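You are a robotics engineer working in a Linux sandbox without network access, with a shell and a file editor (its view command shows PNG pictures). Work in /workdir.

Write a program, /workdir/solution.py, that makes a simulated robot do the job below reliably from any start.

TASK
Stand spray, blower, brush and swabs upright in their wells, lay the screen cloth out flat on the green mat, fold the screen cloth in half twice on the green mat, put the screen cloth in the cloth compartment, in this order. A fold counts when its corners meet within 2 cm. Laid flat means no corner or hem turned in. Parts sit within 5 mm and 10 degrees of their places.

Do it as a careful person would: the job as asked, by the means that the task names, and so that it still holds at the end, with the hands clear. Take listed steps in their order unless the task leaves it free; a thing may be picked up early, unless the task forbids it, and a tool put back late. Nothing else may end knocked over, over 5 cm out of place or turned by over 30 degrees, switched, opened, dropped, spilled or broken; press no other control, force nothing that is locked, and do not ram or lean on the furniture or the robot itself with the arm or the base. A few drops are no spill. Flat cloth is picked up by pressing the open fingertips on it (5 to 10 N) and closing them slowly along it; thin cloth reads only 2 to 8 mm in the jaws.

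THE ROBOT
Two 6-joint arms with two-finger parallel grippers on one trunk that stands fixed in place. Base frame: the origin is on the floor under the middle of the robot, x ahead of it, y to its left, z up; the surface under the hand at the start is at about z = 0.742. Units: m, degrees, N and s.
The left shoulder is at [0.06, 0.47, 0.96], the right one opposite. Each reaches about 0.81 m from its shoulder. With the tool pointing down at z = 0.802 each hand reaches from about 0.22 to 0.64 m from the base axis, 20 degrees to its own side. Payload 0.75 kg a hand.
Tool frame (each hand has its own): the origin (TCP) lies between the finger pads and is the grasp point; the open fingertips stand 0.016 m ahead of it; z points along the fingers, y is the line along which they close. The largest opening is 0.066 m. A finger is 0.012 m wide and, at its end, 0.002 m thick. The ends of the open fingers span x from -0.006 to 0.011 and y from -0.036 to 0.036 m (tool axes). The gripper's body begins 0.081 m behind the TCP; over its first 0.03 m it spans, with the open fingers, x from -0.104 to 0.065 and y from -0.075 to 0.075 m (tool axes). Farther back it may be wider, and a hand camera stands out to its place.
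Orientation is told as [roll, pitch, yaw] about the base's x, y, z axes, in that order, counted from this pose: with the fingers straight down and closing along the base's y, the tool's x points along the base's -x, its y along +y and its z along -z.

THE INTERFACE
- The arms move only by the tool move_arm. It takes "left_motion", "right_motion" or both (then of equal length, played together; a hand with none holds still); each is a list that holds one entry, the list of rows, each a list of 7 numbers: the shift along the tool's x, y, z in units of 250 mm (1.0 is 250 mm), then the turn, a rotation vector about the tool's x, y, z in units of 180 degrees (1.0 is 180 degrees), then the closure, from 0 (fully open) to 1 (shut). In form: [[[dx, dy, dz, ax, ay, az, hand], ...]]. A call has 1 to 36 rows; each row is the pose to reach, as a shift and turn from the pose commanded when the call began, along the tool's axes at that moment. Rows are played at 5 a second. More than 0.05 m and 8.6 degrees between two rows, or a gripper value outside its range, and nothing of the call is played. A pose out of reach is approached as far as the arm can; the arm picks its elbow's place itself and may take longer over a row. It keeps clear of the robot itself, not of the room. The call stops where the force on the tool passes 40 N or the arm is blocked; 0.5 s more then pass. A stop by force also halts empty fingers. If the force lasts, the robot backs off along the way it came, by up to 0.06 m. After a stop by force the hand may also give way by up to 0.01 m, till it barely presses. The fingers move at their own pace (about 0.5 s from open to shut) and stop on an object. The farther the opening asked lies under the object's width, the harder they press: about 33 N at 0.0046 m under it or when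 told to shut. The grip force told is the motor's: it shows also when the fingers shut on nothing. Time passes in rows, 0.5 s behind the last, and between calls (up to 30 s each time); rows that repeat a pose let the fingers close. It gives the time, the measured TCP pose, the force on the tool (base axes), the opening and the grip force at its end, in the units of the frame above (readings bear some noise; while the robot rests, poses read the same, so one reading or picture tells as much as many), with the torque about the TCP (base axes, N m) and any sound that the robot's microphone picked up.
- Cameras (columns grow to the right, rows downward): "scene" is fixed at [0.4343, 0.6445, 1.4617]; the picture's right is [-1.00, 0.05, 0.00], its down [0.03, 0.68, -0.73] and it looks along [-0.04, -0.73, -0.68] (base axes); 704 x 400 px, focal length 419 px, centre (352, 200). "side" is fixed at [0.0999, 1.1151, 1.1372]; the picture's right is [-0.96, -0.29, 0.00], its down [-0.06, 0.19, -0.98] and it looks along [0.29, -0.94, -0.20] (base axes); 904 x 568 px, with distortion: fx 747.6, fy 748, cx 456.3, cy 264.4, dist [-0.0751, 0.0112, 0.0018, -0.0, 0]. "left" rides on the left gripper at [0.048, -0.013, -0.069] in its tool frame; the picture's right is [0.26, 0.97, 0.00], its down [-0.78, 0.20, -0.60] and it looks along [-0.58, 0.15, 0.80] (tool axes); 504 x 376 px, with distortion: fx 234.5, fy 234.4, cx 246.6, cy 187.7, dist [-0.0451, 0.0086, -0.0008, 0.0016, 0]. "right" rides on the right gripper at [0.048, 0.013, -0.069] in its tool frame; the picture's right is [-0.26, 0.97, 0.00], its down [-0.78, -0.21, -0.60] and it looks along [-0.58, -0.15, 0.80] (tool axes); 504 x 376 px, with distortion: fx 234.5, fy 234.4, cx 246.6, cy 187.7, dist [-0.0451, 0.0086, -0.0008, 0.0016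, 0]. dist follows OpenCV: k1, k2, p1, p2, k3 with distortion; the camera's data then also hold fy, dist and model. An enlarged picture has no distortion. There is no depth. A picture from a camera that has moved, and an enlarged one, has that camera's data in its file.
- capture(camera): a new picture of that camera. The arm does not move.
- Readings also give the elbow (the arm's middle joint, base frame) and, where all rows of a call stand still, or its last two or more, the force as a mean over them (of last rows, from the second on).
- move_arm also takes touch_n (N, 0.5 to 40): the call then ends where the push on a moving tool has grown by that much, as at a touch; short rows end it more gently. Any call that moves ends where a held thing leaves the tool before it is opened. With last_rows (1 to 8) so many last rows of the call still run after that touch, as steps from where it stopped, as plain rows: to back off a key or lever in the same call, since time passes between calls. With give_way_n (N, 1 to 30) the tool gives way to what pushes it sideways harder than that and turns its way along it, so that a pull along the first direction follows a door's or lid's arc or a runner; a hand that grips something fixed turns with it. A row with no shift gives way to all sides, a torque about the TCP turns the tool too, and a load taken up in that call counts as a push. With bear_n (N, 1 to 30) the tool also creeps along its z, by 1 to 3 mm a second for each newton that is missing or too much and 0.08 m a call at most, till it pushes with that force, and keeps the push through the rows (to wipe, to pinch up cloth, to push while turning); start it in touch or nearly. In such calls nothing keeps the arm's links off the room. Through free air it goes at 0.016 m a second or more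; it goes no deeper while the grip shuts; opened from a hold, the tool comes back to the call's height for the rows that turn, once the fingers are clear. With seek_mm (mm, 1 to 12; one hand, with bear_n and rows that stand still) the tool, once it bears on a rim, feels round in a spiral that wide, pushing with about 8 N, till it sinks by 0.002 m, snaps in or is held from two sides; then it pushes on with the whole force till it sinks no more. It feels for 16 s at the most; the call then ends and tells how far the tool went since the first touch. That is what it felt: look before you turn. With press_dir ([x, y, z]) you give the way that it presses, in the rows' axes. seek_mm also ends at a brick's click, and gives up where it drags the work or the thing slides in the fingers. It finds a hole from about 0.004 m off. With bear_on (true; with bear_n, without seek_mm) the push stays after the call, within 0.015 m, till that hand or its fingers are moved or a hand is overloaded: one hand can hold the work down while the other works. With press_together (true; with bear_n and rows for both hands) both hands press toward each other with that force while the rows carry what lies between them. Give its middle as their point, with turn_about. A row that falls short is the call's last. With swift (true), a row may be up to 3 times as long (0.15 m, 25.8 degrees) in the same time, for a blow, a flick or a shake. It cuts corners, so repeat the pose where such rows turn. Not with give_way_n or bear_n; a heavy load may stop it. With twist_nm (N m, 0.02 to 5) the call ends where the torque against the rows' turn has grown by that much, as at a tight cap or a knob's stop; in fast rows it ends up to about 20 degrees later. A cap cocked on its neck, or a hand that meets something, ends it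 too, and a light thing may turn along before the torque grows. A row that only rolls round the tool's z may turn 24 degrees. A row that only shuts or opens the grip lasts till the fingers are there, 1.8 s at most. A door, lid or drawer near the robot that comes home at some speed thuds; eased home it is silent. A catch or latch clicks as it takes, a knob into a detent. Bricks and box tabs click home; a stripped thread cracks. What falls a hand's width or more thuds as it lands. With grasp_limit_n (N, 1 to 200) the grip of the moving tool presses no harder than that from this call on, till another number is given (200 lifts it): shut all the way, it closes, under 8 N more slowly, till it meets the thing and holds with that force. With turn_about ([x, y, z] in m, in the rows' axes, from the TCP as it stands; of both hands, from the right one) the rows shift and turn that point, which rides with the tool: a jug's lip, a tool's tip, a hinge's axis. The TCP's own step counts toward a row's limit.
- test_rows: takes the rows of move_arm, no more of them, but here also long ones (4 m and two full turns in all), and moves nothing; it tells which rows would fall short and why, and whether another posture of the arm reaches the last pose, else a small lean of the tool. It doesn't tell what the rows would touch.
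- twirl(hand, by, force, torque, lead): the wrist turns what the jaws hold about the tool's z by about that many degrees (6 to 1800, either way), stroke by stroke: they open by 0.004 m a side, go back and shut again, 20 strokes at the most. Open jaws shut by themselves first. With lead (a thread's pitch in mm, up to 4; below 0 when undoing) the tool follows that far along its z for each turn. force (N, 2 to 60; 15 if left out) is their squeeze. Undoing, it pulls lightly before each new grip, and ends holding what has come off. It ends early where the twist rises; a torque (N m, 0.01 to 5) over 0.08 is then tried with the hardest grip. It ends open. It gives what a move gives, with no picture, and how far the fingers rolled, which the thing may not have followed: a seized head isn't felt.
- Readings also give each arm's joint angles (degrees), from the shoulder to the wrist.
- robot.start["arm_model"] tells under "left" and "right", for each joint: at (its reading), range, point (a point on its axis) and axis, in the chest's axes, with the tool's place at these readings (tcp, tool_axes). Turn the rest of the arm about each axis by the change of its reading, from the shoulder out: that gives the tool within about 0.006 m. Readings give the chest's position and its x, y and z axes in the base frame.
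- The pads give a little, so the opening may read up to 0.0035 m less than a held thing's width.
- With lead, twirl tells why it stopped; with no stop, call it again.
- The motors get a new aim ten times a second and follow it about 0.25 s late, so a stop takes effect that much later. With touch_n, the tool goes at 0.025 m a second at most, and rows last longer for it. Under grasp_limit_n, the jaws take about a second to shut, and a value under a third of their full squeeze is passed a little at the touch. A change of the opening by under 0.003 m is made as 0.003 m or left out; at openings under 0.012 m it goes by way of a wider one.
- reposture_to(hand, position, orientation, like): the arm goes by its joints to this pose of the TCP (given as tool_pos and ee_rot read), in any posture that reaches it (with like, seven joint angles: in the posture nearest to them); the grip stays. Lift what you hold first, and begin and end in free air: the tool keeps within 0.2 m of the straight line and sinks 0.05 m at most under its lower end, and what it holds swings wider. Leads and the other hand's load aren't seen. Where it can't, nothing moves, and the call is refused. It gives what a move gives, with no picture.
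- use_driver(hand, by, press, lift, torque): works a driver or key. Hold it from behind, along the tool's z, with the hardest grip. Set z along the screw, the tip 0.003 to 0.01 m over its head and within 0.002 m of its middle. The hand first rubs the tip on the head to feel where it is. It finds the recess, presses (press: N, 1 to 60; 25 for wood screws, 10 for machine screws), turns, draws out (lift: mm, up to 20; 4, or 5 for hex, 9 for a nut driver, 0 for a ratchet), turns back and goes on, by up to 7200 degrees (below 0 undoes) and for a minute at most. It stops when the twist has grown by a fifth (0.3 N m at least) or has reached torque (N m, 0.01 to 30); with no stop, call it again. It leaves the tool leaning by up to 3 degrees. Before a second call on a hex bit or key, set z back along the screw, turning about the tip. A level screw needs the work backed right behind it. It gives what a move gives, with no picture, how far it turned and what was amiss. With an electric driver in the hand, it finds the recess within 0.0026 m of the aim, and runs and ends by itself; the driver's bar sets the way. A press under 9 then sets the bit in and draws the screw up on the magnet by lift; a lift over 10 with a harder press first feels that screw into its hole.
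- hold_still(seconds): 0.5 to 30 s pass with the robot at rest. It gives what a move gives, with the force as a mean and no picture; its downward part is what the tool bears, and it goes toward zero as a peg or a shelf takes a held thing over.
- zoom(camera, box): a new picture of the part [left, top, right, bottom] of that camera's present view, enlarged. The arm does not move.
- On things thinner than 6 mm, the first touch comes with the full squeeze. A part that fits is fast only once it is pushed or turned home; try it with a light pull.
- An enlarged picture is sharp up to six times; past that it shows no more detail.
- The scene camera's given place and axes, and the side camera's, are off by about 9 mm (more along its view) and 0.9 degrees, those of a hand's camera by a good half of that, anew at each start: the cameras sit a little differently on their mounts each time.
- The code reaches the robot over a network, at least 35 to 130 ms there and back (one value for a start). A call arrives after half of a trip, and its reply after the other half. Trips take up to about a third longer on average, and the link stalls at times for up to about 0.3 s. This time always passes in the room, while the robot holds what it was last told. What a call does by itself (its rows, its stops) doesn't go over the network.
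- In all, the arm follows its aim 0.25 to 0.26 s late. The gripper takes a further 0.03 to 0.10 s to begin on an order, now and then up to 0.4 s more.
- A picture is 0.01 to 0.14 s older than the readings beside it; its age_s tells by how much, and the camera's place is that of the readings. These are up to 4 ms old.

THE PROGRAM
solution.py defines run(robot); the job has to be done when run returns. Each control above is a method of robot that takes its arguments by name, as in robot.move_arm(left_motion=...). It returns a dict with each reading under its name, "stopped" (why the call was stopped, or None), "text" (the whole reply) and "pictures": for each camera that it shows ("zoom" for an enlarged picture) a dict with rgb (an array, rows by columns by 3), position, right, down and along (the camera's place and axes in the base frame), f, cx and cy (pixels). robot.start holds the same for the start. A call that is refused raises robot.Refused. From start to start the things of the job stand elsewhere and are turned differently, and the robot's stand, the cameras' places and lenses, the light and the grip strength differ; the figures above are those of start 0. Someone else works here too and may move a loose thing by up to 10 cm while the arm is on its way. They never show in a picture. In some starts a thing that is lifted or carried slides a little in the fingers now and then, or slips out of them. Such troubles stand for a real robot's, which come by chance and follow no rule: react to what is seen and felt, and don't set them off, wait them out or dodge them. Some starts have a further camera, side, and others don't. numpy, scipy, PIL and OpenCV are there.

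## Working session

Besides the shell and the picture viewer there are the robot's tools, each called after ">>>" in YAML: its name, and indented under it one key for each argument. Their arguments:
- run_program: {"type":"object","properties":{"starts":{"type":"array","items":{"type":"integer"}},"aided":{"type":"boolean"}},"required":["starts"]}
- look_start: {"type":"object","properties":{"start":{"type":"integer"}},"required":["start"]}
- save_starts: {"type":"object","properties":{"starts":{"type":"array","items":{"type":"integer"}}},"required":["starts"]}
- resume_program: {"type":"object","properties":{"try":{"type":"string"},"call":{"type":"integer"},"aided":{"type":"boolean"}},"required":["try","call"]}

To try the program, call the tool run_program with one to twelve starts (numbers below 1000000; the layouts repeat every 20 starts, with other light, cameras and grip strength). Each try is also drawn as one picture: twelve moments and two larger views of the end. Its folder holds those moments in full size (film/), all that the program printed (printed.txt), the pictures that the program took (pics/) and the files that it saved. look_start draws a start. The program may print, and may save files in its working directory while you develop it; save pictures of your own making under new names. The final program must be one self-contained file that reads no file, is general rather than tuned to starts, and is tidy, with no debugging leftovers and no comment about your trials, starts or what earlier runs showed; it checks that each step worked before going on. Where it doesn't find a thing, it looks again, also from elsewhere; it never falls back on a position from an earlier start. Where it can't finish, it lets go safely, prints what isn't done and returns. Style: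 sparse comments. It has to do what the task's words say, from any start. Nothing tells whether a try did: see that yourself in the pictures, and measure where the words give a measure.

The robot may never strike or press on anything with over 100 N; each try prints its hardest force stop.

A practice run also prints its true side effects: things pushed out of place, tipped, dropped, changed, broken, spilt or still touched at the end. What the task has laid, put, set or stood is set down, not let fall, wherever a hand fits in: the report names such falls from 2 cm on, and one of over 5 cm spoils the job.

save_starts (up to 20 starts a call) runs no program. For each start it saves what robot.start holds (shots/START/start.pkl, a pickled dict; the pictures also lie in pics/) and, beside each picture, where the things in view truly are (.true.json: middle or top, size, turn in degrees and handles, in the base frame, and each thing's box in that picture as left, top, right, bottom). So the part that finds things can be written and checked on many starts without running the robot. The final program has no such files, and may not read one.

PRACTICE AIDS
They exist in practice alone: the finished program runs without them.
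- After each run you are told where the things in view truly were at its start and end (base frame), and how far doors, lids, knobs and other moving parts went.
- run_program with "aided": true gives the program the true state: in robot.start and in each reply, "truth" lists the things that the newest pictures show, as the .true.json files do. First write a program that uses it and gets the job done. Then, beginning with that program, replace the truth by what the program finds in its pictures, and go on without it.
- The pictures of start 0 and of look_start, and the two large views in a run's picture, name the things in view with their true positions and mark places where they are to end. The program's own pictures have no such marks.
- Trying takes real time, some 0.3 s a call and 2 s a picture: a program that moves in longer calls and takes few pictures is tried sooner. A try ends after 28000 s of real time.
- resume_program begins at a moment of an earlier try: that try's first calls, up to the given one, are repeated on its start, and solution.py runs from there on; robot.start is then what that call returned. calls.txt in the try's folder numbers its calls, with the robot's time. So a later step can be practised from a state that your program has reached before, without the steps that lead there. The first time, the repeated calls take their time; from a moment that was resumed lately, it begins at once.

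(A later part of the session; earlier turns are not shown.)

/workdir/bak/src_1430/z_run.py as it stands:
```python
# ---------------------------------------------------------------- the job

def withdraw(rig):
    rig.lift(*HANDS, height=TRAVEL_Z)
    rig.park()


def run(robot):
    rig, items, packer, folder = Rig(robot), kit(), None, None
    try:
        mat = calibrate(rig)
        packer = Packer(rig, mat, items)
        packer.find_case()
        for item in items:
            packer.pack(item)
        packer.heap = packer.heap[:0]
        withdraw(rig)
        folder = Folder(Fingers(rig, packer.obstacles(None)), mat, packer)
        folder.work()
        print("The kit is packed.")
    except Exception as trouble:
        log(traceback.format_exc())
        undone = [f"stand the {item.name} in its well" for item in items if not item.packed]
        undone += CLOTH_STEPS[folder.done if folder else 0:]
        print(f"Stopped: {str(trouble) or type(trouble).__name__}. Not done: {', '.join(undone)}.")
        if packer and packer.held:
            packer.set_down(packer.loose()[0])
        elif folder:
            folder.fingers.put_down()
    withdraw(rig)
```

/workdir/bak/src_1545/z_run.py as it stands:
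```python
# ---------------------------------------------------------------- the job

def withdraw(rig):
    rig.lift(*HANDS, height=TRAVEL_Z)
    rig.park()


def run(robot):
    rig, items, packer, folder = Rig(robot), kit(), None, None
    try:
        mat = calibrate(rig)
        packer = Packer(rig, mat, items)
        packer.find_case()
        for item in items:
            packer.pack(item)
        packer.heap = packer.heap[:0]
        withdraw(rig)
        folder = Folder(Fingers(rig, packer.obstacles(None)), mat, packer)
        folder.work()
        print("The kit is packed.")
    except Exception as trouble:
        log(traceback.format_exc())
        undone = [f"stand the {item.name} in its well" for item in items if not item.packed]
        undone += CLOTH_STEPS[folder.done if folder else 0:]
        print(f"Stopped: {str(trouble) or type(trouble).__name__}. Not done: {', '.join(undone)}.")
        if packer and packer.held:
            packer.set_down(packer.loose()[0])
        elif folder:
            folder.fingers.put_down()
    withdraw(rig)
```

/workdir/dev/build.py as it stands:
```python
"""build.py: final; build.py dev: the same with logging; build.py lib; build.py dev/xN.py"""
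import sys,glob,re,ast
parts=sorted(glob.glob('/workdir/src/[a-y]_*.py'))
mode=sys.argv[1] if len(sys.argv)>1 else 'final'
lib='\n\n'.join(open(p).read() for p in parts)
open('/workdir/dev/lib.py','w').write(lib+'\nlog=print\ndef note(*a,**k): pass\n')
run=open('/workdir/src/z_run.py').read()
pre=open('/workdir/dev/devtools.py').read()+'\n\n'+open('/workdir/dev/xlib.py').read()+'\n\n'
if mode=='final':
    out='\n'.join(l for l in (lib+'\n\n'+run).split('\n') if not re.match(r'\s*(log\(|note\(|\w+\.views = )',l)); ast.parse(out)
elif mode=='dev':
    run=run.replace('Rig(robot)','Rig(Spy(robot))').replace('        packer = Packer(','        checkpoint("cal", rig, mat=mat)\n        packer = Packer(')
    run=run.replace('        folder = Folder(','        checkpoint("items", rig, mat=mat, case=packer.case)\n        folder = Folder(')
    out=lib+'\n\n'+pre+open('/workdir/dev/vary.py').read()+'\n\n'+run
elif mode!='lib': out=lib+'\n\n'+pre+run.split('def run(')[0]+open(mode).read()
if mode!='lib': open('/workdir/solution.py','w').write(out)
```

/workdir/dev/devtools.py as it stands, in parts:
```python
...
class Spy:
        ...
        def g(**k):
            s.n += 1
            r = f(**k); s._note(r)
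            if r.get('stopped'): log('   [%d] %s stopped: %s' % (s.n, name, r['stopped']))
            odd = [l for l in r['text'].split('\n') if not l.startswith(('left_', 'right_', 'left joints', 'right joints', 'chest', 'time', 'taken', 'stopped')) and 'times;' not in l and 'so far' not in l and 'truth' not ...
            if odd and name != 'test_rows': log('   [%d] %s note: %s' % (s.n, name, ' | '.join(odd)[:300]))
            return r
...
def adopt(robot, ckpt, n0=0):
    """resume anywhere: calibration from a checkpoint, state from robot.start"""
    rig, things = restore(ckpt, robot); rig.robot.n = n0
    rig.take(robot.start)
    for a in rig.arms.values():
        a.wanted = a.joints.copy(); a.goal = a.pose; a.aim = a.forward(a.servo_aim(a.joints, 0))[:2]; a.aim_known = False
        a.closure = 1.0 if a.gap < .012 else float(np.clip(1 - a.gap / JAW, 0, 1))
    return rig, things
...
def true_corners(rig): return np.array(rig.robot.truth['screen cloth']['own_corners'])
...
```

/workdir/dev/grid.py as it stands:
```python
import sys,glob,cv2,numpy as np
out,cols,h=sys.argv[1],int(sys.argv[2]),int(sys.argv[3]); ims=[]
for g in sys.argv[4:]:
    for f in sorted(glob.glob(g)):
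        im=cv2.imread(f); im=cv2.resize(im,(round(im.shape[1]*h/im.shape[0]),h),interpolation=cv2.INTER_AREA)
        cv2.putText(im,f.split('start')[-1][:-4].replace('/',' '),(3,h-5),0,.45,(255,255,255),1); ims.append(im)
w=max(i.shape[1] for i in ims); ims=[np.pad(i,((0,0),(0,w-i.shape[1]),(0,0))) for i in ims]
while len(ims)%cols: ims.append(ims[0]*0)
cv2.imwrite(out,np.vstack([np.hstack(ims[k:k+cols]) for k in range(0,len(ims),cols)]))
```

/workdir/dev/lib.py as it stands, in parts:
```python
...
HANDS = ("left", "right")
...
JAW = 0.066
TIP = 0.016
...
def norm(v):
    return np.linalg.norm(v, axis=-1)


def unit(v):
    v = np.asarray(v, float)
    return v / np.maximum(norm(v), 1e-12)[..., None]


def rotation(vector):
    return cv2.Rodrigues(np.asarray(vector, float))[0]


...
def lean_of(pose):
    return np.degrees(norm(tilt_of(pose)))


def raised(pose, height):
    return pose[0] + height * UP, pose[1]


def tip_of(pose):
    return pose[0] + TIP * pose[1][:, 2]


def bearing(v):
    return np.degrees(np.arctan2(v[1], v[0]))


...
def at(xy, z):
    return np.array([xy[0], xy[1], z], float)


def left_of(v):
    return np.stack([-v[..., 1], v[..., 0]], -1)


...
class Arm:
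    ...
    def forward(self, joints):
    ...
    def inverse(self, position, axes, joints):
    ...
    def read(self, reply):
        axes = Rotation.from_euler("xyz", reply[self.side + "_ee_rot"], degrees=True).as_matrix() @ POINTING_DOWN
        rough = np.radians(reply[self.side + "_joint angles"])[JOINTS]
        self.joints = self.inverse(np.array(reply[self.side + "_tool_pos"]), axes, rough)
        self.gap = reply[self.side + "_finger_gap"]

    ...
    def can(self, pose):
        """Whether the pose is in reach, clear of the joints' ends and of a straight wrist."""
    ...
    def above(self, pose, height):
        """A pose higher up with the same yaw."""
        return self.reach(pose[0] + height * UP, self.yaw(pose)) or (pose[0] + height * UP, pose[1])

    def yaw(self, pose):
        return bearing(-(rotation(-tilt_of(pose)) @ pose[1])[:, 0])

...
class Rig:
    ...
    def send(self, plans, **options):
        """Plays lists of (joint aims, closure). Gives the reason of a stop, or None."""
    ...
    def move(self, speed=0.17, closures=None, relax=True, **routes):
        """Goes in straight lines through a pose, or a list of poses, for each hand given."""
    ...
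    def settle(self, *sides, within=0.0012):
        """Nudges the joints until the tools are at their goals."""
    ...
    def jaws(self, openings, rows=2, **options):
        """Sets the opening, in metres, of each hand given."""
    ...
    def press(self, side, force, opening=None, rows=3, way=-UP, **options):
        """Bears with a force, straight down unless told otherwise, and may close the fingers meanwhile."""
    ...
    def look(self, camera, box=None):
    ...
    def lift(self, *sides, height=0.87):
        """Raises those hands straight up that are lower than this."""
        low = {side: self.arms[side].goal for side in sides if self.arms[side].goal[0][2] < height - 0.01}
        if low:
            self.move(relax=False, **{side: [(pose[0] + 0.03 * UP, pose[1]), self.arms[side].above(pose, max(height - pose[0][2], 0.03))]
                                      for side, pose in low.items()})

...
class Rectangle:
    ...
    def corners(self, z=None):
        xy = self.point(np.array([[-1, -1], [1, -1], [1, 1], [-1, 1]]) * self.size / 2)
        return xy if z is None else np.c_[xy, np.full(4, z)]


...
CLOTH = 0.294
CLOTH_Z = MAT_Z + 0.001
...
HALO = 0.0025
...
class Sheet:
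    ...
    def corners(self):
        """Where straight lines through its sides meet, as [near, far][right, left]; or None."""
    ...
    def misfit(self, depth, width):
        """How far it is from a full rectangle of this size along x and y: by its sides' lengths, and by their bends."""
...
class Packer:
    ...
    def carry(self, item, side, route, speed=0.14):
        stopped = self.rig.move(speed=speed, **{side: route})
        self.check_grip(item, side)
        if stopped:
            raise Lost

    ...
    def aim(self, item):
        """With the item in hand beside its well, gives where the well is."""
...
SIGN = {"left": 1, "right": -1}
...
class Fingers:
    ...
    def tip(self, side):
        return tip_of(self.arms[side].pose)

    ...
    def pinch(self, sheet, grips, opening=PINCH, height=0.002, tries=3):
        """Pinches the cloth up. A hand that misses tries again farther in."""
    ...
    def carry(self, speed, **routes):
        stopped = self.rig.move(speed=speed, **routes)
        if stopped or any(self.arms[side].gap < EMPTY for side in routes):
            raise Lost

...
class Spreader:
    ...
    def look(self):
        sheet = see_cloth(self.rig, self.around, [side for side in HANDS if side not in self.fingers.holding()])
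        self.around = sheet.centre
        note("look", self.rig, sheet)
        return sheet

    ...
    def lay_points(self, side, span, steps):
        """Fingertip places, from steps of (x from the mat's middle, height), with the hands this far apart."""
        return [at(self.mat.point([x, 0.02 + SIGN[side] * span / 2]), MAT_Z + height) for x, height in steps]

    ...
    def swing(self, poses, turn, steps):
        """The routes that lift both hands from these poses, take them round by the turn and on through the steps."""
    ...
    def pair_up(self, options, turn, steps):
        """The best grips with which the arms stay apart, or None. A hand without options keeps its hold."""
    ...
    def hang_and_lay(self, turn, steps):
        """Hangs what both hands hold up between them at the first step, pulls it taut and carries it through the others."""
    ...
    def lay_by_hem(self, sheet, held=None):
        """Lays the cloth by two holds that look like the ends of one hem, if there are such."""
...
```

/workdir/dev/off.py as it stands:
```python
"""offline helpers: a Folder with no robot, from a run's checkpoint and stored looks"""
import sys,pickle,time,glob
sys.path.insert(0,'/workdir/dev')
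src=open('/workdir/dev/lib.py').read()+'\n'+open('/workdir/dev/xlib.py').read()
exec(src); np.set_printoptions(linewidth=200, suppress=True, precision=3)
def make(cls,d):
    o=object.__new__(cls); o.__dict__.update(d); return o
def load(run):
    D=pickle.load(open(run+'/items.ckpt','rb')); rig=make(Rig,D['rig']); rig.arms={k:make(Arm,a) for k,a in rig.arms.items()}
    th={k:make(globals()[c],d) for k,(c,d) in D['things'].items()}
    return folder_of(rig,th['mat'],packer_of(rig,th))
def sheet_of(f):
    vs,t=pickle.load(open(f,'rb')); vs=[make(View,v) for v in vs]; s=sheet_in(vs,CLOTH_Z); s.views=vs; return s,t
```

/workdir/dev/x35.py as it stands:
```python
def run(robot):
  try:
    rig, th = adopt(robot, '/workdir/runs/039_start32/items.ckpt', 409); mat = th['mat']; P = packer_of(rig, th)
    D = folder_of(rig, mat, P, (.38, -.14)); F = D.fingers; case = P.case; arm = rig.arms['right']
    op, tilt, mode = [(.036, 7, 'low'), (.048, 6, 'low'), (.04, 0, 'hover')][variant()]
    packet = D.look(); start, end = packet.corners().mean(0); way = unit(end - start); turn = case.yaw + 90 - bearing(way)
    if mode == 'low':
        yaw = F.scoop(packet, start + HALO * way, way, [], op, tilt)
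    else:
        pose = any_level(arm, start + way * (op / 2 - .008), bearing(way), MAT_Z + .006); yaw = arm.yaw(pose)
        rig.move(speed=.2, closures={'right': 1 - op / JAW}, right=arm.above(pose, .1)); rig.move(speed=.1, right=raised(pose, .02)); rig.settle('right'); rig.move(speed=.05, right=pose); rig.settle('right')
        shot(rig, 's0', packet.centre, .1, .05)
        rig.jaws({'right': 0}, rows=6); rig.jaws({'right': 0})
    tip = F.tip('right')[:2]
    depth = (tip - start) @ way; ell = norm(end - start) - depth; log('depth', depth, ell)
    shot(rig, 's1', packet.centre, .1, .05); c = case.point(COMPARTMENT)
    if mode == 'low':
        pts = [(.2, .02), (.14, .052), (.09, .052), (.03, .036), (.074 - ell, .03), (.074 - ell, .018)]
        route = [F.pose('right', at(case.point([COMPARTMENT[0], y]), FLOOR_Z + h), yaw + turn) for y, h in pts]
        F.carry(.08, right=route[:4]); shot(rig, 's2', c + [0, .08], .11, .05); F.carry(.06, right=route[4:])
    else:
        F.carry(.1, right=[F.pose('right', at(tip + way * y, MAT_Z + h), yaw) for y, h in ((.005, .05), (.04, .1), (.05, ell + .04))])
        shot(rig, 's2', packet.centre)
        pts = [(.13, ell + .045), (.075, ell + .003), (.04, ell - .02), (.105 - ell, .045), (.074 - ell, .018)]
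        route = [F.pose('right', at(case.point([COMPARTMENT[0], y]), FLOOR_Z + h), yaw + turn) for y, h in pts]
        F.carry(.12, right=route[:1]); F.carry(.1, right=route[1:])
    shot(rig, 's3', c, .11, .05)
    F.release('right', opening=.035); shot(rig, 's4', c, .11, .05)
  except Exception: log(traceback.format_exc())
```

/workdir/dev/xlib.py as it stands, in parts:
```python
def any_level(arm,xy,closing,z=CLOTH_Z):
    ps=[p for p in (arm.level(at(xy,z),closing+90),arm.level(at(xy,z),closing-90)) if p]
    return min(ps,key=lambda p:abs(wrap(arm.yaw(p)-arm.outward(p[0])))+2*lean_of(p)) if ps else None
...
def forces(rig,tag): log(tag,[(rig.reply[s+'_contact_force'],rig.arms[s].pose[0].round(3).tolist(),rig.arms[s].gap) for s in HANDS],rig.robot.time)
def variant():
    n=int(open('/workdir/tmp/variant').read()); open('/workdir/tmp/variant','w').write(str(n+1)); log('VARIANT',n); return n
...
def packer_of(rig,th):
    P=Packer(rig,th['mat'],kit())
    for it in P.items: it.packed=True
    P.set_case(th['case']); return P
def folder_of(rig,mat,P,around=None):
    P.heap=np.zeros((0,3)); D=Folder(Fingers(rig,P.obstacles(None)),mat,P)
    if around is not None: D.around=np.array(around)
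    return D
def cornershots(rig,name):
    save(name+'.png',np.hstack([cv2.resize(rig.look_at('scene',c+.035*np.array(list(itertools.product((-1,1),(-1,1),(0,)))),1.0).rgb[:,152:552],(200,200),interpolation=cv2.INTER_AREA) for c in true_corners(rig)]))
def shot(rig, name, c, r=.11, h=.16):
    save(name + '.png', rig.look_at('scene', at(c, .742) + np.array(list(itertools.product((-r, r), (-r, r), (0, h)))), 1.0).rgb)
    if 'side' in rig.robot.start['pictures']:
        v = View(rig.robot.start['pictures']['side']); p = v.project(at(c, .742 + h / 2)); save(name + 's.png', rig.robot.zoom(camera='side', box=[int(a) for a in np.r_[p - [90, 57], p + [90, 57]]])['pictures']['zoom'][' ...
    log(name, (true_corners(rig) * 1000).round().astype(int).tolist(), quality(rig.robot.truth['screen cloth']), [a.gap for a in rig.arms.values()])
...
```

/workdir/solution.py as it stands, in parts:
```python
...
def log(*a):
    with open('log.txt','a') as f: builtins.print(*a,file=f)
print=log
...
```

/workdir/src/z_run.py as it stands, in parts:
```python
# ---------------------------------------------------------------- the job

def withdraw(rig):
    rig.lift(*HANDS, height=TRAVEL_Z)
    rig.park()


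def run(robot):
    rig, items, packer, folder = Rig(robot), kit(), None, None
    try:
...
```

```bash
cd /workdir; cat dev/x31.py; grep -n "class Rectangle" -A30 src/*.py | cut -d- -f3-; grep -n "^n4[0-9]\|^n5" runs/039_start32/log.txt | cut -c1-200 | tail -8; cat runs/059*/log.txt | cut -c1-250 | head -20
```

```text
def low_look(rig,name,p):
    ims=[rig.look_at('scene',np.array(p)+.04*np.array(list(itertools.product((-1,1),(-1,1),(0,)))),1.0).rgb[:,152:552]]
    if 'side' in rig.robot.start['pictures']:
        v = View(rig.robot.start['pictures']['side']); q = v.project(np.array(p)); z=rig.robot.zoom(camera='side', box=[int(a) for a in np.r_[q - [75, 47], q + [75, 47]]])['pictures']['zoom']['rgb']
        ims.append(cv2.resize(z,(636,400)))
    save(name+'.png',np.hstack(ims)); log(name,quality(rig.robot.truth['screen cloth']),(true_corners(rig)*1000).round().astype(int).tolist())
def sweep(rig,side,corner,out,start=.034,h=.003,press=0):
    a=rig.arms[side]; pose=any_level(a,corner-out*start,bearing(out))
    rig.lift(side)
    rig.move(speed=.22,closures={side:1-.004/JAW},**{side:[a.above(pose,.1),raised(pose,.025)]}); rig.settle(side,within=.0015)
    rig.move(speed=.06,**{side:raised(pose,h)}); rig.settle(side,within=.001)
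    log('sweep at',tip_of(a.pose),lean_of(pose))
    rig.jaws({side:JAW},rows=6)
    if press: rig.press(side,press)
    rig.lift(side)

def run(robot):
    rig,th=adopt(robot,'/workdir/runs/060_start37/items.ckpt',354); mat=th['mat']; P=packer_of(rig,th); D=folder_of(rig,mat,P,[.46,-.09])
    sheet=D.look(); C=sheet.corners(); c=C[1,1]; out=unit(c-sheet.box.centre); p=at(c-out*.02,.745)
    r=rig.arms['right']; a=rig.arms['left']
    hold=any_level(r,sheet.box.centre-[.02,.05],135); touch(rig,'right',hold,.03,0); rig.press('right',8,bear_on=True)
    for k,(end,force) in enumerate(((.012,10),(.004,10),(-.02,0))):
        pose=any_level(a,c-out*.045,bearing(out))
        rig.move(speed=.22,closures={'left':1.0},left=[a.above(pose,.1),raised(pose,.025)]); rig.settle('left',within=.0015)
        rig.move(speed=.06,left=raised(pose,.004)); rig.settle('left',within=.001)
        rig.move(speed=.03,left=(raised(pose,.003)[0]+at(out*(.045-end),0),pose[1])); rig.settle('left',within=.001)
        log('at',tip_of(a.pose),c)
        if force: rig.press('left',force,rows=15)
        low_look(rig,'p%d'%k,p)
        rig.move(speed=.06,left=raised(a.goal,.03)); rig.park('left'); low_look(rig,'a%d'%k,p)
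    rig.lift('right')
    sheet=D.look(); log(sheet.misfit(CLOTH,CLOTH))
src/c_calibration.py:17:class Rectangle:
    def __init__(self, centre, yaw, size):
        self.centre, self.yaw, self.size = np.array(centre, float), float(yaw), np.array(size, float)
        self.axes = np.array([towards(yaw), towards(yaw + 90)])

    @classmethod
    def around(cls, points):
        centre, size, yaw = cv2.minAreaRect(np.float32(points) * 1000)
        swap = round((yaw - wrap(yaw, 90)) / 90) % 2
        return cls(np.array(centre) / 1000, wrap(yaw, 90), np.array(size[::-1] if swap else size) / 1000)

    def point(self, local):
        return self.centre + np.asarray(local) @ self.axes

    def local(self, xy):
        return (np.asarray(xy)[..., :2] - self.centre) @ self.axes.T

    def corners(self, z=None):
        xy = self.point(np.array([[-1, -1], [1, -1], [1, 1], [-1, 1]]) * self.size / 2)
        return xy if z is None else np.c_[xy, np.full(4, z)]


def greenness(view):
    _, red, blue = view.colours(1.0)
    return np.where(abs(red - blue) < 0.5, -(red + blue) / 2, 0.0)


def rough_mat(view):
    grid = Raster((0.15, -0.7), (0.9, 0.5), 0.004)
    green = gaussian_filter(grid.warp(view, greenness(view).clip(-0.05, 0.3), MAT_Z), 1.0)
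    wide = cv2.blur(green, (55, 55))
112:n45_hung c 313 t 551.7 w 577 [[0.357, 0.034, 1.056], [0.362, -0.255, 1.066], [0.362, -0.263, 0.774], [0.372, 0.025, 0.774]] 0.07 [0.0019, 0.0016] 
113:n46_look c 323 t 566.6 w 598 [[0.586, 0.051, 0.744], [0.592, -0.242, 0.743], [0.3, -0.254, 0.743], [0.294, 0.04, 0.743]] 1.0 [0.0658, 0.0659] ('area 1.038', [0.303, 0.302])
119:n47_look c 347 t 605.1 w 642 [[0.566, 0.057, 0.745], [0.581, -0.236, 0.743], [0.289, -0.25, 0.744], [0.277, 0.04, 0.751]] 1.0 [0.0654, 0.0659] ('area 1.038', [0.298, 0.305])
125:n48_look c 368 t 637.0 w 674 [[0.556, 0.059, 0.745], [0.571, -0.234, 0.743], [0.279, -0.25, 0.745], [0.266, 0.04, 0.752]] 0.99 [0.0659, 0.0656] ('area 1.036', [0.299, 0.306])
131:n49_look c 390 t 676.1 w 723 [[0.536, 0.064, 0.746], [0.555, -0.23, 0.743], [0.263, -0.246, 0.745], [0.247, 0.042, 0.748]] 1.0 [0.0658, 0.0656] ('area 1.039', [0.299, 0.304])
137:n50_look c 412 t 704.2 w 755 [[0.552, 0.064, 0.75], [0.569, -0.221, 0.743], [0.276, -0.244, 0.744], [0.266, 0.049, 0.751]] 0.99 [0.0659, 0.0656] ('area 1.032', [0.299, 0.299])
143:n51_look c 432 t 735.1 w 795 [[0.523, 0.079, 0.748], [0.555, -0.211, 0.743], [0.264, -0.238, 0.742], [0.237, 0.05, 0.75]] 0.99 [0.0659, 0.0658] ('area 1.032', [0.297, 0.299])
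150:n52_look c 453 t 766.6 w 831 [[0.506, 0.082, 0.747], [0.538, -0.207, 0.743], [0.245, -0.236, 0.741], [0.222, 0.052, 0.752]] 0.99 [0.0659, 0.0659] ('area 1.030', [0.298, 0.3])
VARIANT 0
n01_look c 329 t 569.8 w 4 [[0.586, 0.051, 0.744], [0.592, -0.242, 0.743], [0.3, -0.254, 0.743], [0.294, 0.04, 0.743]] 1.0 FLAT sides [-2, -1, -2, 0] z [2, 1, 1, 1] top 8 [0.0658, 0.0659] ('area 1.009', [0.302, 0.303])
misfit 0.294 0.294 [0.004 0.006] 2.1
  plan 5.58 1.27 [('Vertex', array([0.581, 0.056]), 0.22), ('Vertex', array([0.288, 0.044]), 0.23)] turn 91
  plan 7.72 1.27 [('Vertex', array([0.288, 0.044]), 0.23), ('Vertex', array([0.581, 0.056]), 0.22)] turn -89
  plan 4.89 1.7 [('Vertex', array([0.581, 0.056]), 0.22), ('Vertex', array([ 0.586, -0.24 ]), 0.32)] turn 3
  plan 2.79 1.76 [('Vertex', array([0.288, 0.044]), 0.23), ('Vertex', array([ 0.295, -0.254]), 0.37)] turn 2
  plan 4.18 3.2 [('Vertex', array([0.288, 0.044]), 0.23), ('Hold', array([ 0.292, -0.214]), 1.02)] turn 2
  plan 7.77 3.49 [('Vertex', array([0.581, 0.056]), 0.22), ('Hold', array([0.326, 0.046]), 1.11)] turn 91
shift [0. 0.] 0.88 83
shift [-0.001  0.001] 0.82 87
pinched [('left', 0.0022), ('right', 0.0019)]
span 0.22688664157550759 [0.0022, 0.0019]
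n02_hung c 345 t 598.6 w 60 [[0.365, 0.054, 0.776], [0.336, -0.229, 0.775], [0.368, -0.232, 1.057], [0.357, 0.039, 1.068]] 0.1  [0.0022, 0.0019] 
n03_look c 357 t 615.5 w 99 [[0.325, 0.069, 0.743], [0.307, -0.224, 0.746], [0.595, -0.241, 0.752], [0.619, 0.047, 0.75]] 1.0 FLAT sides [1, 0, -5, -5] z [1, 4, 10, 8] top 11 [0.0659, 0.0659] ('area 1.021', [0.302, 0.299])
misfit 0.294 0.294 [0.004 0.005] -3.5
s1 [[325, 69, 743], [307, -224, 746], [595, -241, 752], [619, 47, 750]] FLAT sides [1, 0, -5, -5] z [1, 4, 10, 8] top 11 [0.0659, 0.0659]
  plan 6.07 0.53 [('Vertex', array([0.616, 0.053]), 0.18), ('Vertex', array([0.317, 0.073]), 0.28)] turn 97
  plan 1.72 0.65 [('Vertex', array([0.317, 0.073]), 0.28), ('Vertex', array([ 0.3  , -0.224]), 0.27)] turn 6
  plan 6.36 1.75 [('Vertex', array([0.616, 0.053]), 0.18), ('Vertex', array([ 0.596, -0.243]), 0.37)] turn 6
```

```bash
cd /workdir; python3 - <<'E'
import glob,re,numpy as np,ast
for b in ('039','060'):
  for d in sorted(glob.glob(f'runs/{b}_*')):
    out=[];prev=None
    for l in open(d+'/log.txt'):
        m=re.match(r'n(\d+)_(look|hung) .*? (\[\[.*?\]\]) ([\d.]+)',l)
        if not m: continue
        c=np.array(ast.literal_eval(m[3]))
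        if m[2]=='hung': prev=sorted(np.argsort(-c[:,2])[:2].tolist()); continue
        if float(m[4])>=.96 and prev: out.append('%s%s'%(''.join(map(str,prev)),((c[:,2]-.742)*1000).round().astype(int).tolist()))
        prev=None
    print(d[5:],' '.join(out).replace(', ',','))
E
grep -n "def hems" -A8 runs/039_start32/solution.py | head -30; grep -n "^PINCH\|^LAY" runs/039_start32/solution.py
```

```text
039_start23 
039_start25 
039_start27 03[19,9,4,8] 12[7,1,1,1]
039_start29 
039_start30 01[9,1,1,1] 23[1,3,1,11] 01[4,9,1,1]
039_start31 03[1,1,1,10]
039_start32 23[2,13,20,5] 01[2,1,1,1]
039_start33 03[2,2,1,4]
039_start34 01[2,13,1,1]
060_start35 23[3,1,7,18] 23[1,1,7,19] 01[19,12,1,1] 23[1,1,5,15] 01[10,15,1,1] 03[20,4,1,16] 12[3,16,5,13]
060_start36 23[9,5,7,5]
060_start37 01[1,20,7,1] 23[7,1,2,16] 01[1,14,1,1] 23[6,1,4,18] 01[1,17,1,1]
060_start38 01[1,1,8,1]
060_start39 
060_start43 01[3,16,1,1] 23[3,1,7,1]
060_start45 03[20,1,1,21] 03[19,1,1,17] 12[1,16,8,1] 03[19,1,1,18]
060_start49 12[-1,1,5,3] 03[1,4,8,10] 23[1,1,6,5]
1076:    def hems(self, toward=None):
1077-        return [(0.0, self.point, self.inward)]
1078-
1079-
1080-class Vertex:
1081-    """A convex bend of the cloth's outline, with the two edges that leave it."""
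1082-
1083-    def __init__(self, outline, index):
1084-        self.tip = outline[index]
--
1107:    def hems(self, toward=None):
1108-        """Places beside it to pinch, as (cost, point on the hem, way into the cloth)."""
1109-        return [(0.0 if toward is None else 2 * (1 - edge @ unit(toward)), self.point + 0.012 * edge, normal)
1110-                for edge, normal in zip(self.edges, self.normals)]
1111-
1112-
1113-class Sheet:
1114-    """The cloth's outline on the table."""
1115-
1568:PINCH = 0.046
1569:PINCH_FORCE = 7
1575:LAY = [(-0.22, 0.295), (-0.16, 0.263), (0.08, 0.048), (0.118, 0.01)]
```

```bash
cd /workdir; cat > dev/x36.py <<'E'
def cloth_shot(rig, name):
    c = true_corners(rig).mean(0)[:2]; shot(rig, name, c, .17, .03); cornershots(rig, name + 'c')
def hem_lay(D, sheet, end, reach=.042, inset=.016, op=.042, press=HANDS, back=.017, name='a'):
    F, rig, mat = D.fingers, D.rig, D.mat
    C = sheet.corners(); options = {}; turn = mat.yaw - sheet.box.yaw; s = 1 if end else -1
    for side, ends in zip(HANDS[::-1], C.swapaxes(0, 1)):
        along = unit(ends[1 - end] - ends[end])
        options[side] = F.grips(side, [(0, ends[end] + along * (reach + HALO) - SIGN[side] * inset * sheet.box.axes[1], along)], (), (0,), op, op / 2)
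    ell = CLOTH - reach - op / 2; last = -.098 + .042 - reach if not end else .0; last = s * (.14 - (reach - .042)) + (0 if not end else -.06)
    steps = [(last - s * a, h) for a, h in ((ell - .04, ell + .04), (ell + .06, ell + .03), (ell + .02, ell - .003), (.028, .05), (-.004, .034), (back - .004, .011), (0, .006))]
    grips = D.pair_up(options, turn, steps); log('grips', grips and [lean_of(g.pose) for g in grips.values()], steps)
    F.pinch(sheet, grips, op, tries=1); shot(rig, name + '0', sheet.centre, .17, .03)
    D.hang_and_lay(turn, steps); cloth_shot(rig, name + '1')
    level = {}
    for side in HANDS:
        arm = rig.arms[side]; level[side] = arm.level(at(tip_of(arm.goal), CLOTH_Z + .004), arm.yaw(arm.goal)) or arm.goal
    rig.move(speed=.06, **level)
    for side in press: rig.press(side, 5, bear_on=True)
    for side in HANDS: rig.press(side, 5, op + .002, rows=6) if side in press else rig.jaws({side: .04}, rows=5)
    rig.lift(*HANDS); sheet = D.look(); cloth_shot(rig, name + '2'); log(sheet.misfit(CLOTH, CLOTH)); return sheet
def run(robot):
  try:
    rig, th = adopt(robot, '/workdir/runs/039_start32/items.ckpt', 323); mat = th['mat']; P = packer_of(rig, th)
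    D = folder_of(rig, mat, P, (.44, -.1)); F = D.fingers; v = variant(); sheet = D.look()
    if v == 0:
        def quick(turn, steps):
            routes = D.swing({side: arm.goal for side, arm in rig.arms.items()}, turn, steps); t = rig.robot.time
            F.carry(.24, **routes); D.trail = None; log('held', rig.robot.time - t)
        D.hang_and_lay = quick; D.lay_by_hem(sheet); sheet = D.look(); cloth_shot(rig, 'a2')
        C = true_corners(rig); c = sheet.corners().reshape(4, 2); c = c[norm(c - C[C[:, 2].argmax(), :2]).argmin()]
        side = 'left' if c[1] > -.1 else 'right'; a = rig.arms[side]; out = unit(c - sheet.centre)
        pose = any_level(a, c - out * .05, bearing(out) + 90) or any_level(a, c - out * .05, bearing(out))
        rig.move(speed=.22, closures={side: 1.0}, **{side: [a.above(pose, .1), raised(pose, .025)]}); rig.settle(side, within=.0015)
        rig.move(speed=.06, **{side: raised(pose, .005)}); rig.move(speed=.03, **{side: (raised(pose, .004)[0] + at(out * .034, 0), pose[1])})
        rig.press(side, 7, bear_on=True); cloth_shot(rig, 'b1'); rig.robot.hold_still(seconds=30); rig.lift(side); D.look(); cloth_shot(rig, 'b2')
    if v == 1:
        sheet = hem_lay(D, sheet, 0); sheet = hem_lay(D, sheet, 1, press=(), name='b')
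  except Exception: log(traceback.format_exc())
E
echo 0 > tmp/variant; python3 dev/build.py dev/x36.py; cat > tmp/t.py <<'E'
exec(open('/workdir/dev/off.py').read())
D=load('/workdir/runs/039_start32'); sheet,t=sheet_of(glob.glob('/workdir/runs/059*/n01_look.pkl')[0]); F,rig,mat=D.fingers,D.rig,D.mat
print(mat.centre,mat.yaw,sheet.corners())
reach,inset,op,back=.042,.016,.042,.017
for end in (0,1):
    C = sheet.corners(); options = {}; turn = mat.yaw - sheet.box.yaw; s = 1 if end else -1
    for side, ends in zip(HANDS[::-1], C.swapaxes(0, 1)):
        along = unit(ends[1 - end] - ends[end])
        options[side] = F.grips(side, [(0, ends[end] + along * (reach + HALO) - SIGN[side] * inset * sheet.box.axes[1], along)], (), (0,), op, op / 2)
    ell = CLOTH - reach - op / 2; last = s * (.14 - (reach - .042)) + (0 if not end else -.06)
    steps = [(last - s * a, h) for a, h in ((ell - .04, ell + .04), (ell + .06, ell + .03), (ell + .02, ell - .003), (.028, .05), (-.004, .034), (back - .004, .011), (0, .006))]
    print(np.round(steps,3).tolist(),{k:[(round(g.cost,1),lean_of(g.pose)) for g in v] for k,v in options.items()})
    print(D.pair_up(options,turn,steps) is not None)
E
python3 dev/build.py lib; python3 tmp/t.py; python3 dev/build.py dev/x36.py
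```

```text
[ 0.454 -0.117] 0.34192718415179035 [[[ 0.293 -0.252]
  [ 0.288  0.045]]

 [[ 0.588 -0.24 ]
  [ 0.583  0.055]]]
[[0.051, 0.271], [0.151, 0.261], [0.111, 0.228], [-0.112, 0.05], [-0.144, 0.034], [-0.127, 0.011], [-0.14, 0.006]] {'right': [(np.float64(0.4), np.float64(0.0)), (np.float64(1.1), np.float64(0.0))], 'left': [(np.float64(0.2), np.float64(0.0)), (np.float64(1.3), np.float64(0.0))]}
True
[[-0.111, 0.271], [-0.211, 0.261], [-0.171, 0.228], [0.052, 0.05], [0.084, 0.034], [0.067, 0.011], [0.08, 0.006]] {'right': [(np.float64(0.5), np.float64(0.0)), (np.float64(1.0), np.float64(0.0))], 'left': [(np.float64(1.6), np.float64(24.000000000000004)), (np.float64(2.3), np.float64(24.000000000000004))]}
True
```

>>> resume_program:
  try: "039_start32"
  call: 323
  aided: true

```text
start 32: the program ran to its end; ended at 653 s after 72 calls; force stops 2, the hardest at 40 N; side effects: none; picture: runs/073_start32/film.png
truly, at the start (base frame, m): spray bottle middle [0.671, 0.18, 0.799], turned -5.0 degrees; air blower middle [0.531, 0.235, 0.802], turned -98.0 degrees; dust brush middle [0.54, 0.17, 0.795], turned -102.0 degrees; swab tube middle [0.41, 0.357, 0.784], turned 119.0 degrees; screen cloth middle [0.33, 0.152, 0.759], its own corners [[0.305, 0.256, 0.741], [0.335, 0.163, 0.741], [0.421, 0.034, 0.743], [0.272, 0.184, 0.772]], 20% lying open; green mat top [0.46, -0.12, 0.742], turned 90.0 degrees; cloth compartment top [0.386, -0.455, 0.744], turned -90.0 degrees; kit case middle [0.42, -0.455, 0.754], turned -90.0 degrees; network lead middle [0.376, 0.45, 0.743]
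truly, at the end (base frame, m): spray bottle middle [0.522, -0.381, 0.803], turned -52.0 degrees; air blower middle [0.521, -0.436, 0.806], turned -113.0 degrees; dust brush middle [0.522, -0.489, 0.799], turned -126.0 degrees; swab tube middle [0.52, -0.532, 0.788], turned 78.0 degrees; screen cloth middle [0.468, -0.079, 0.743], its own corners [[0.334, 0.08, 0.743], [0.31, -0.213, 0.746], [0.6, -0.236, 0.751], [0.618, 0.052, 0.76]], 100% lying open; green mat top [0.46, -0.12, 0.742], turned 90.0 degrees; cloth compartment top [0.386, -0.455, 0.744], turned -90.0 degrees
```

>>> resume_program:
  try: "039_start32"
  call: 323
  aided: true

```text
start 32: the program ran to its end; ended at 679 s after 94 calls; force stops 0; side effects: none; picture: runs/074_start32/film.png
truly, at the start (base frame, m): spray bottle middle [0.671, 0.18, 0.799], turned -5.0 degrees; air blower middle [0.531, 0.235, 0.802], turned -98.0 degrees; dust brush middle [0.54, 0.17, 0.795], turned -102.0 degrees; swab tube middle [0.41, 0.357, 0.784], turned 119.0 degrees; screen cloth middle [0.33, 0.152, 0.759], its own corners [[0.305, 0.256, 0.741], [0.335, 0.163, 0.741], [0.421, 0.034, 0.743], [0.272, 0.184, 0.772]], 20% lying open; green mat top [0.46, -0.12, 0.742], turned 90.0 degrees; cloth compartment top [0.386, -0.455, 0.744], turned -90.0 degrees; kit case middle [0.42, -0.455, 0.754], turned -90.0 degrees; network lead middle [0.376, 0.45, 0.743]
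truly, at the end (base frame, m): spray bottle middle [0.522, -0.381, 0.803], turned -52.0 degrees; air blower middle [0.521, -0.436, 0.806], turned -113.0 degrees; dust brush middle [0.522, -0.489, 0.799], turned -126.0 degrees; swab tube middle [0.52, -0.532, 0.788], turned 78.0 degrees; screen cloth middle [0.447, -0.099, 0.746], its own corners [[0.548, 0.049, 0.743], [0.55, -0.242, 0.743], [0.317, -0.248, 0.743], [0.313, 0.046, 0.743]], 83% lying open; green mat top [0.46, -0.12, 0.742], turned 90.0 degrees; cloth compartment top [0.386, -0.455, 0.744], turned -90.0 degrees
```

```bash
cd /workdir; cat runs/07[34]*/log.txt | grep -v "plan\|shift\|_look" | cut -c1-220; python3 dev/grid.py tmp/g.png 3 290 runs/073*/a2.png runs/073*/b2.png runs/074*/a0.png runs/074*/a[12].png runs/074*/b[012].png  runs/074*/n02*.png
```

```text
VARIANT 0
   [342] move_arm stopped: stopped in row 3 (right hand): the held thing left the tool; the commanded pose is now the measured one
pinched [('left', 0.0022), ('right', 0.0)]
pinched [('right', 0.0021)]
held 5.900000000000091
a2 [[318, 67, 743], [299, -227, 746], [591, -245, 751], [602, 40, 761]] FLAT sides [-8, 1, -1, -9] z [1, 4, 9, 19] top 19 [0.0659, 0.0658]
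   [377] move_arm stopped: stopped in row 8 (left hand): the force on the tool passed its limit at 40 N (the readings are from after the stop); the commanded pose is now the measured one
b1 [[334, 80, 743], [310, -213, 746], [600, -236, 751], [618, 52, 760]] FLAT sides [-8, 0, -3, -5] z [1, 4, 9, 18] top 18 [0.0, 0.0658]
   [385] hold_still stopped: stopped (left hand): the force on the tool passed its limit at 40 N (the readings are from after the stop); the commanded pose is now the measured one
b2 [[334, 80, 743], [310, -213, 746], [600, -236, 751], [618, 52, 760]] FLAT sides [-8, 0, -3, -5] z [1, 4, 9, 18] top 18 [0.0, 0.0658]
VARIANT 1
grips [np.float64(0.0), np.float64(0.0)] [(0.05099999999999999, 0.271), (0.15100000000000002, 0.261), (0.11099999999999999, 0.228), (-0.11200000000000002, 0.05), (-0.14400000000000002, 0.034), (-0.127, 0.011), (-0.14, 0.
pinched [('right', 0.0022), ('left', 0.0022)]
a0 [[574, 48, 745], [576, -247, 743], [318, -251, 743], [314, 38, 743]] FLAT sides [-34, 1, -36, -5] z [3, 1, 1, 1] top 32 [0.0022, 0.0022]
span 0.268361363197522 [0.0022, 0.0022]
n02_hung c 346 t 606.2 w 94 [[0.52, 0.044, 0.772], [0.502, -0.245, 0.767], [0.504, -0.257, 0.973], [0.519, 0.032, 0.974]] 0.06  [0.0022, 0.0022] 
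a1 [[550, 50, 743], [551, -241, 743], [316, -243, 743], [322, 44, 743]]  [0.0022, 0.0022]
a2 [[550, 50, 743], [551, -241, 743], [295, -244, 743], [305, 44, 743]] FLAT sides [-49, -3, -38, -6] z [1, 1, 1, 1] top 19 [0.0659, 0.0659]
(np.float64(0.036648900433914444), np.float64(0.011676885421346152))
grips [np.float64(0.0), np.float64(12.0)] [(-0.11099999999999999, 0.271), (-0.21100000000000002, 0.261), (-0.17099999999999999, 0.228), (0.05200000000000002, 0.05), (0.08400000000000002, 0.034), (0.06700000000000002, 0.0
pinched [('right', 0.0022), ('left', 0.0022)]
b0 [[524, 49, 753], [533, -240, 743], [289, -248, 743], [307, 42, 743]]  [0.0022, 0.0022]
span 0.26589307590043704 [0.0022, 0.0022]
n04_hung c 392 t 656.8 w 219 [[0.36, 0.041, 1.005], [0.356, -0.249, 0.981], [0.354, -0.255, 0.778], [0.356, 0.036, 0.778]] 0.07  [0.0022, 0.0022] 
b1 [[551, 52, 745], [552, -240, 743], [315, -246, 743], [313, 46, 743]]  [0.0022, 0.0022]
b2 [[548, 49, 743], [550, -242, 743], [317, -248, 743], [313, 46, 743]]  [0.0658, 0.0659]
(np.float64(0.05955091657401257), np.float64(0.009733477038647506))
```

View /workdir/tmp/g.png

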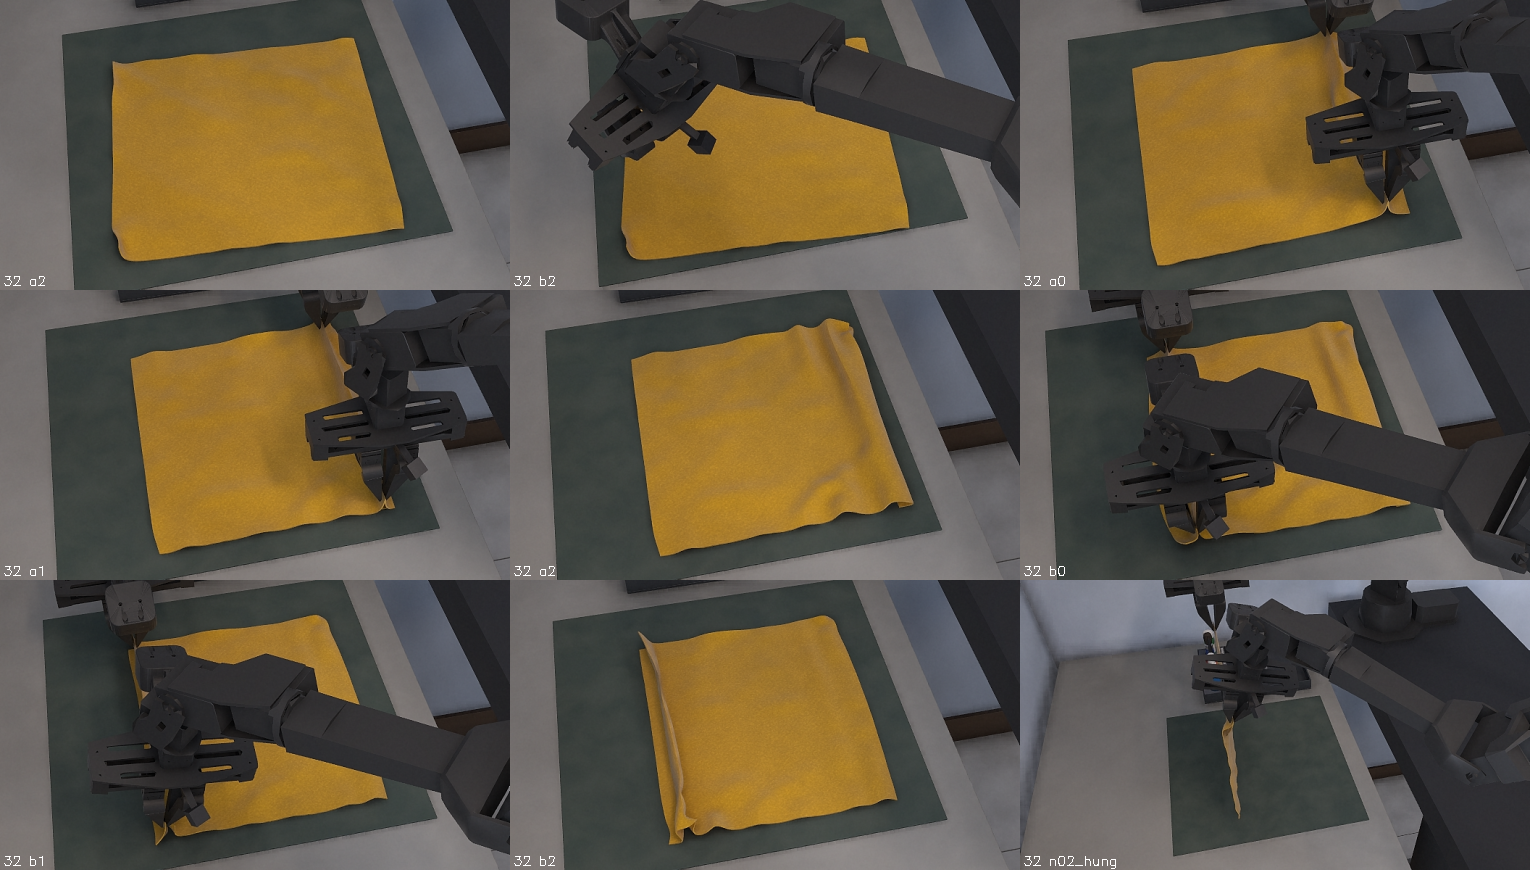

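```bash
cd /workdir
cat > dev/x36.py <<'E'
def cloth_shot(rig, name):
    c = true_corners(rig).mean(0)[:2]; shot(rig, name, c, .17, .03)
def pitched(pose, way, degrees):
    axes = rotation(np.radians(-degrees) * at(left_of(way), 0)) @ pose[1]
    return tip_of(pose) - TIP * axes[:, 2], axes
def hem_lay(D, sheet, end, reach=.042, inset=.016, op=.042, pitch=30, back=.026, more=.02, force=4, name='a'):
    F, rig, mat = D.fingers, D.rig, D.mat
    C = sheet.corners(); options = {}; turn = mat.yaw - sheet.box.yaw; s = 1 if end else -1
    for side, ends in zip(HANDS[::-1], C.swapaxes(0, 1)):
        along = unit(ends[1 - end] - ends[end])
        options[side] = F.grips(side, [(0, ends[end] + along * (reach + HALO) - SIGN[side] * inset * sheet.box.axes[1], along)], (), (0,), op, op / 2)
    ell = CLOTH - reach - op / 2; last = .05 if end else -.1
    steps = [(last - s * a, h) for a, h in ((ell - .04, ell + .05), (ell + .04, ell + .035), (ell + .005, ell), (.04, .07))]
    grips = D.pair_up(options, turn, steps); log('grips', grips and [lean_of(g.pose) for g in grips.values()])
    F.pinch(sheet, grips, op, tries=1)
    D.hang_and_lay(turn, steps); way = s * mat.axes[0]
    span = norm(tip_of(rig.arms['left'].goal) - tip_of(rig.arms['right'].goal)); routes = {}; final = {}
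    for side, arm in rig.arms.items():
        p, q = D.lay_points(side, span, [(last, .001), (last + s * (op / 2 + more), .001)]); yaw = mat.yaw + 90 + 180 * round((arm.yaw(arm.goal) - mat.yaw - 90) / 180)
        level = arm.level(q, yaw); level = (level[0] + p - q, level[1])
        routes[side] = [pitched((level[0] + at(way * d, h), level[1]), way, a) for d, h, a in ((.0, .042, pitch), (-back, .008, pitch), (-back, .005, 0))]
        log(side, [arm.can(r) for r in routes[side]], lean_of(level))
    F.carry(.08, **{k: r[:1] for k, r in routes.items()}); log('tips', [F.tip(k) for k in HANDS]); cloth_shot(rig, name + '0')
    F.carry(.06, **{k: r[1:] for k, r in routes.items()}); log('tips', [F.tip(k) for k in HANDS]); cloth_shot(rig, name + '1')
    for side in HANDS: rig.press(side, force, bear_on=True)
    plans = {}
    for side, arm in rig.arms.items():
        position, axes = arm.aim; n = 10
        plans[side] = [(arm.inverse(position + at(way, 0) * (back + op / 2 + more) * k / n, axes, arm.wanted), 1 - min(1, k / 6) * (op + .003) / JAW) for k in range(1, n + 1)]
    log(rig.send(plans, bear_n=force)); forces(rig, 'slid')
    for arm in rig.arms.values(): arm.goal, arm.wanted, arm.aim_known = arm.pose, arm.joints, False; arm.aim = (at(arm.aim[0], arm.forward(arm.joints)[0][2]), arm.aim[1])
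    rig.lift(*HANDS); sheet = D.look(); cloth_shot(rig, name + '2'); log(sheet.misfit(CLOTH, CLOTH)); return sheet
def run(robot):
  try:
    rig, th = adopt(robot, '/workdir/runs/039_start32/items.ckpt', 323); mat = th['mat']; P = packer_of(rig, th)
    D = folder_of(rig, mat, P, (.44, -.1)); F = D.fingers; v = variant(); sheet = D.look()
    sheet = hem_lay(D, sheet, 0); sheet = hem_lay(D, sheet, 1, name='b')
  except Exception: log(traceback.format_exc())
E
python3 dev/build.py dev/x36.py
```

```text
(no output)
```

>>> resume_program:
  try: "039_start32"
  call: 323
  aided: true

```text
start 32: the program ran to its end; ended at 615 s after 32 calls; force stops 1, the hardest at 40 N; side effects: care cloth is still touched; picture: runs/075_start32/film.png
truly, at the start (base frame, m): spray bottle middle [0.671, 0.18, 0.799], turned -5.0 degrees; air blower middle [0.531, 0.235, 0.802], turned -98.0 degrees; dust brush middle [0.54, 0.17, 0.795], turned -102.0 degrees; swab tube middle [0.41, 0.357, 0.784], turned 119.0 degrees; screen cloth middle [0.33, 0.152, 0.759], its own corners [[0.305, 0.256, 0.741], [0.335, 0.163, 0.741], [0.421, 0.034, 0.743], [0.272, 0.184, 0.772]], 20% lying open; green mat top [0.46, -0.12, 0.742], turned 90.0 degrees; cloth compartment top [0.386, -0.455, 0.744], turned -90.0 degrees; kit case middle [0.42, -0.455, 0.754], turned -90.0 degrees; network lead middle [0.376, 0.45, 0.743]
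truly, at the end (base frame, m): spray bottle middle [0.522, -0.381, 0.803], turned -52.0 degrees; air blower middle [0.521, -0.436, 0.806], turned -113.0 degrees; dust brush middle [0.522, -0.489, 0.799], turned -126.0 degrees; swab tube middle [0.52, -0.532, 0.788], turned 78.0 degrees; screen cloth middle [0.45, -0.099, 0.75], its own corners [[0.585, 0.049, 0.743], [0.585, -0.243, 0.743], [0.349, -0.25, 0.745], [0.352, 0.045, 0.768]], 79% lying open; green mat top [0.46, -0.12, 0.742], turned 90.0 degrees; cloth compartment top [0.386, -0.455, 0.744], turned -90.0 degrees; kit case middle [0.42, -0.455, 0.754], turned -90.0 degrees; network lead middle [0.376, 0.45, 0.743]
```

```bash
cd /workdir; cat runs/075*/log.txt | grep -v "plan\|shift\|_look" | cut -c1-220; python3 dev/grid.py tmp/g.png 3 290 runs/075*/[ab][012].png
```

```text
VARIANT 2
grips [np.float64(0.0), np.float64(0.0)]
pinched [('right', 0.0022), ('left', 0.0022)]
span 0.2678874231559146 [0.0022, 0.0022]
n02_hung c 347 t 604.7 w 69 [[0.567, 0.058, 0.794], [0.545, -0.23, 0.776], [0.545, -0.252, 0.982], [0.562, 0.033, 0.995]] 0.06  [0.0022, 0.0022] 
left [np.True_, False, np.True_] 0.0
right [np.True_, np.True_, np.True_] 0.0
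tips [array([0.353, 0.037, 0.786]), array([ 0.354, -0.231,  0.786])]
a0 [[585, 49, 743], [585, -243, 743], [337, -249, 768], [336, 47, 768]]  [0.0022, 0.0022]
   [355] move_arm stopped: stopped in row 4 (left hand): the force on the tool passed its limit at 40 N (the readings are from after the stop); the commanded pose is now the measured one
   [355] move_arm note: left hand out of reach, approached as far as the arm can: row 3 (row 3: joint 2 at its end (1 is at the shoulder); short by 0.009 m and 0.0 degrees)
Traceback (most recent call last):
  File "solution.py", line 2327, in run
    sheet = hem_lay(D, sheet, 0); sheet = hem_lay(D, sheet, 1, name='b')
  File "solution.py", line 2314, in hem_lay
    F.carry(.06, **{k: r[1:] for k, r in routes.items()}); log('tips', [F.tip(k) for k in HANDS]); cloth_shot(rig, name + '1')
    ~~~~~~~^^^^^^^^^^^^^^^^^^^^^^^^^^^^^^^^^^^^^^^^^^^^^^
  File "solution.py", line 1769, in carry
    raise Lost
<run_path>.Lost
```

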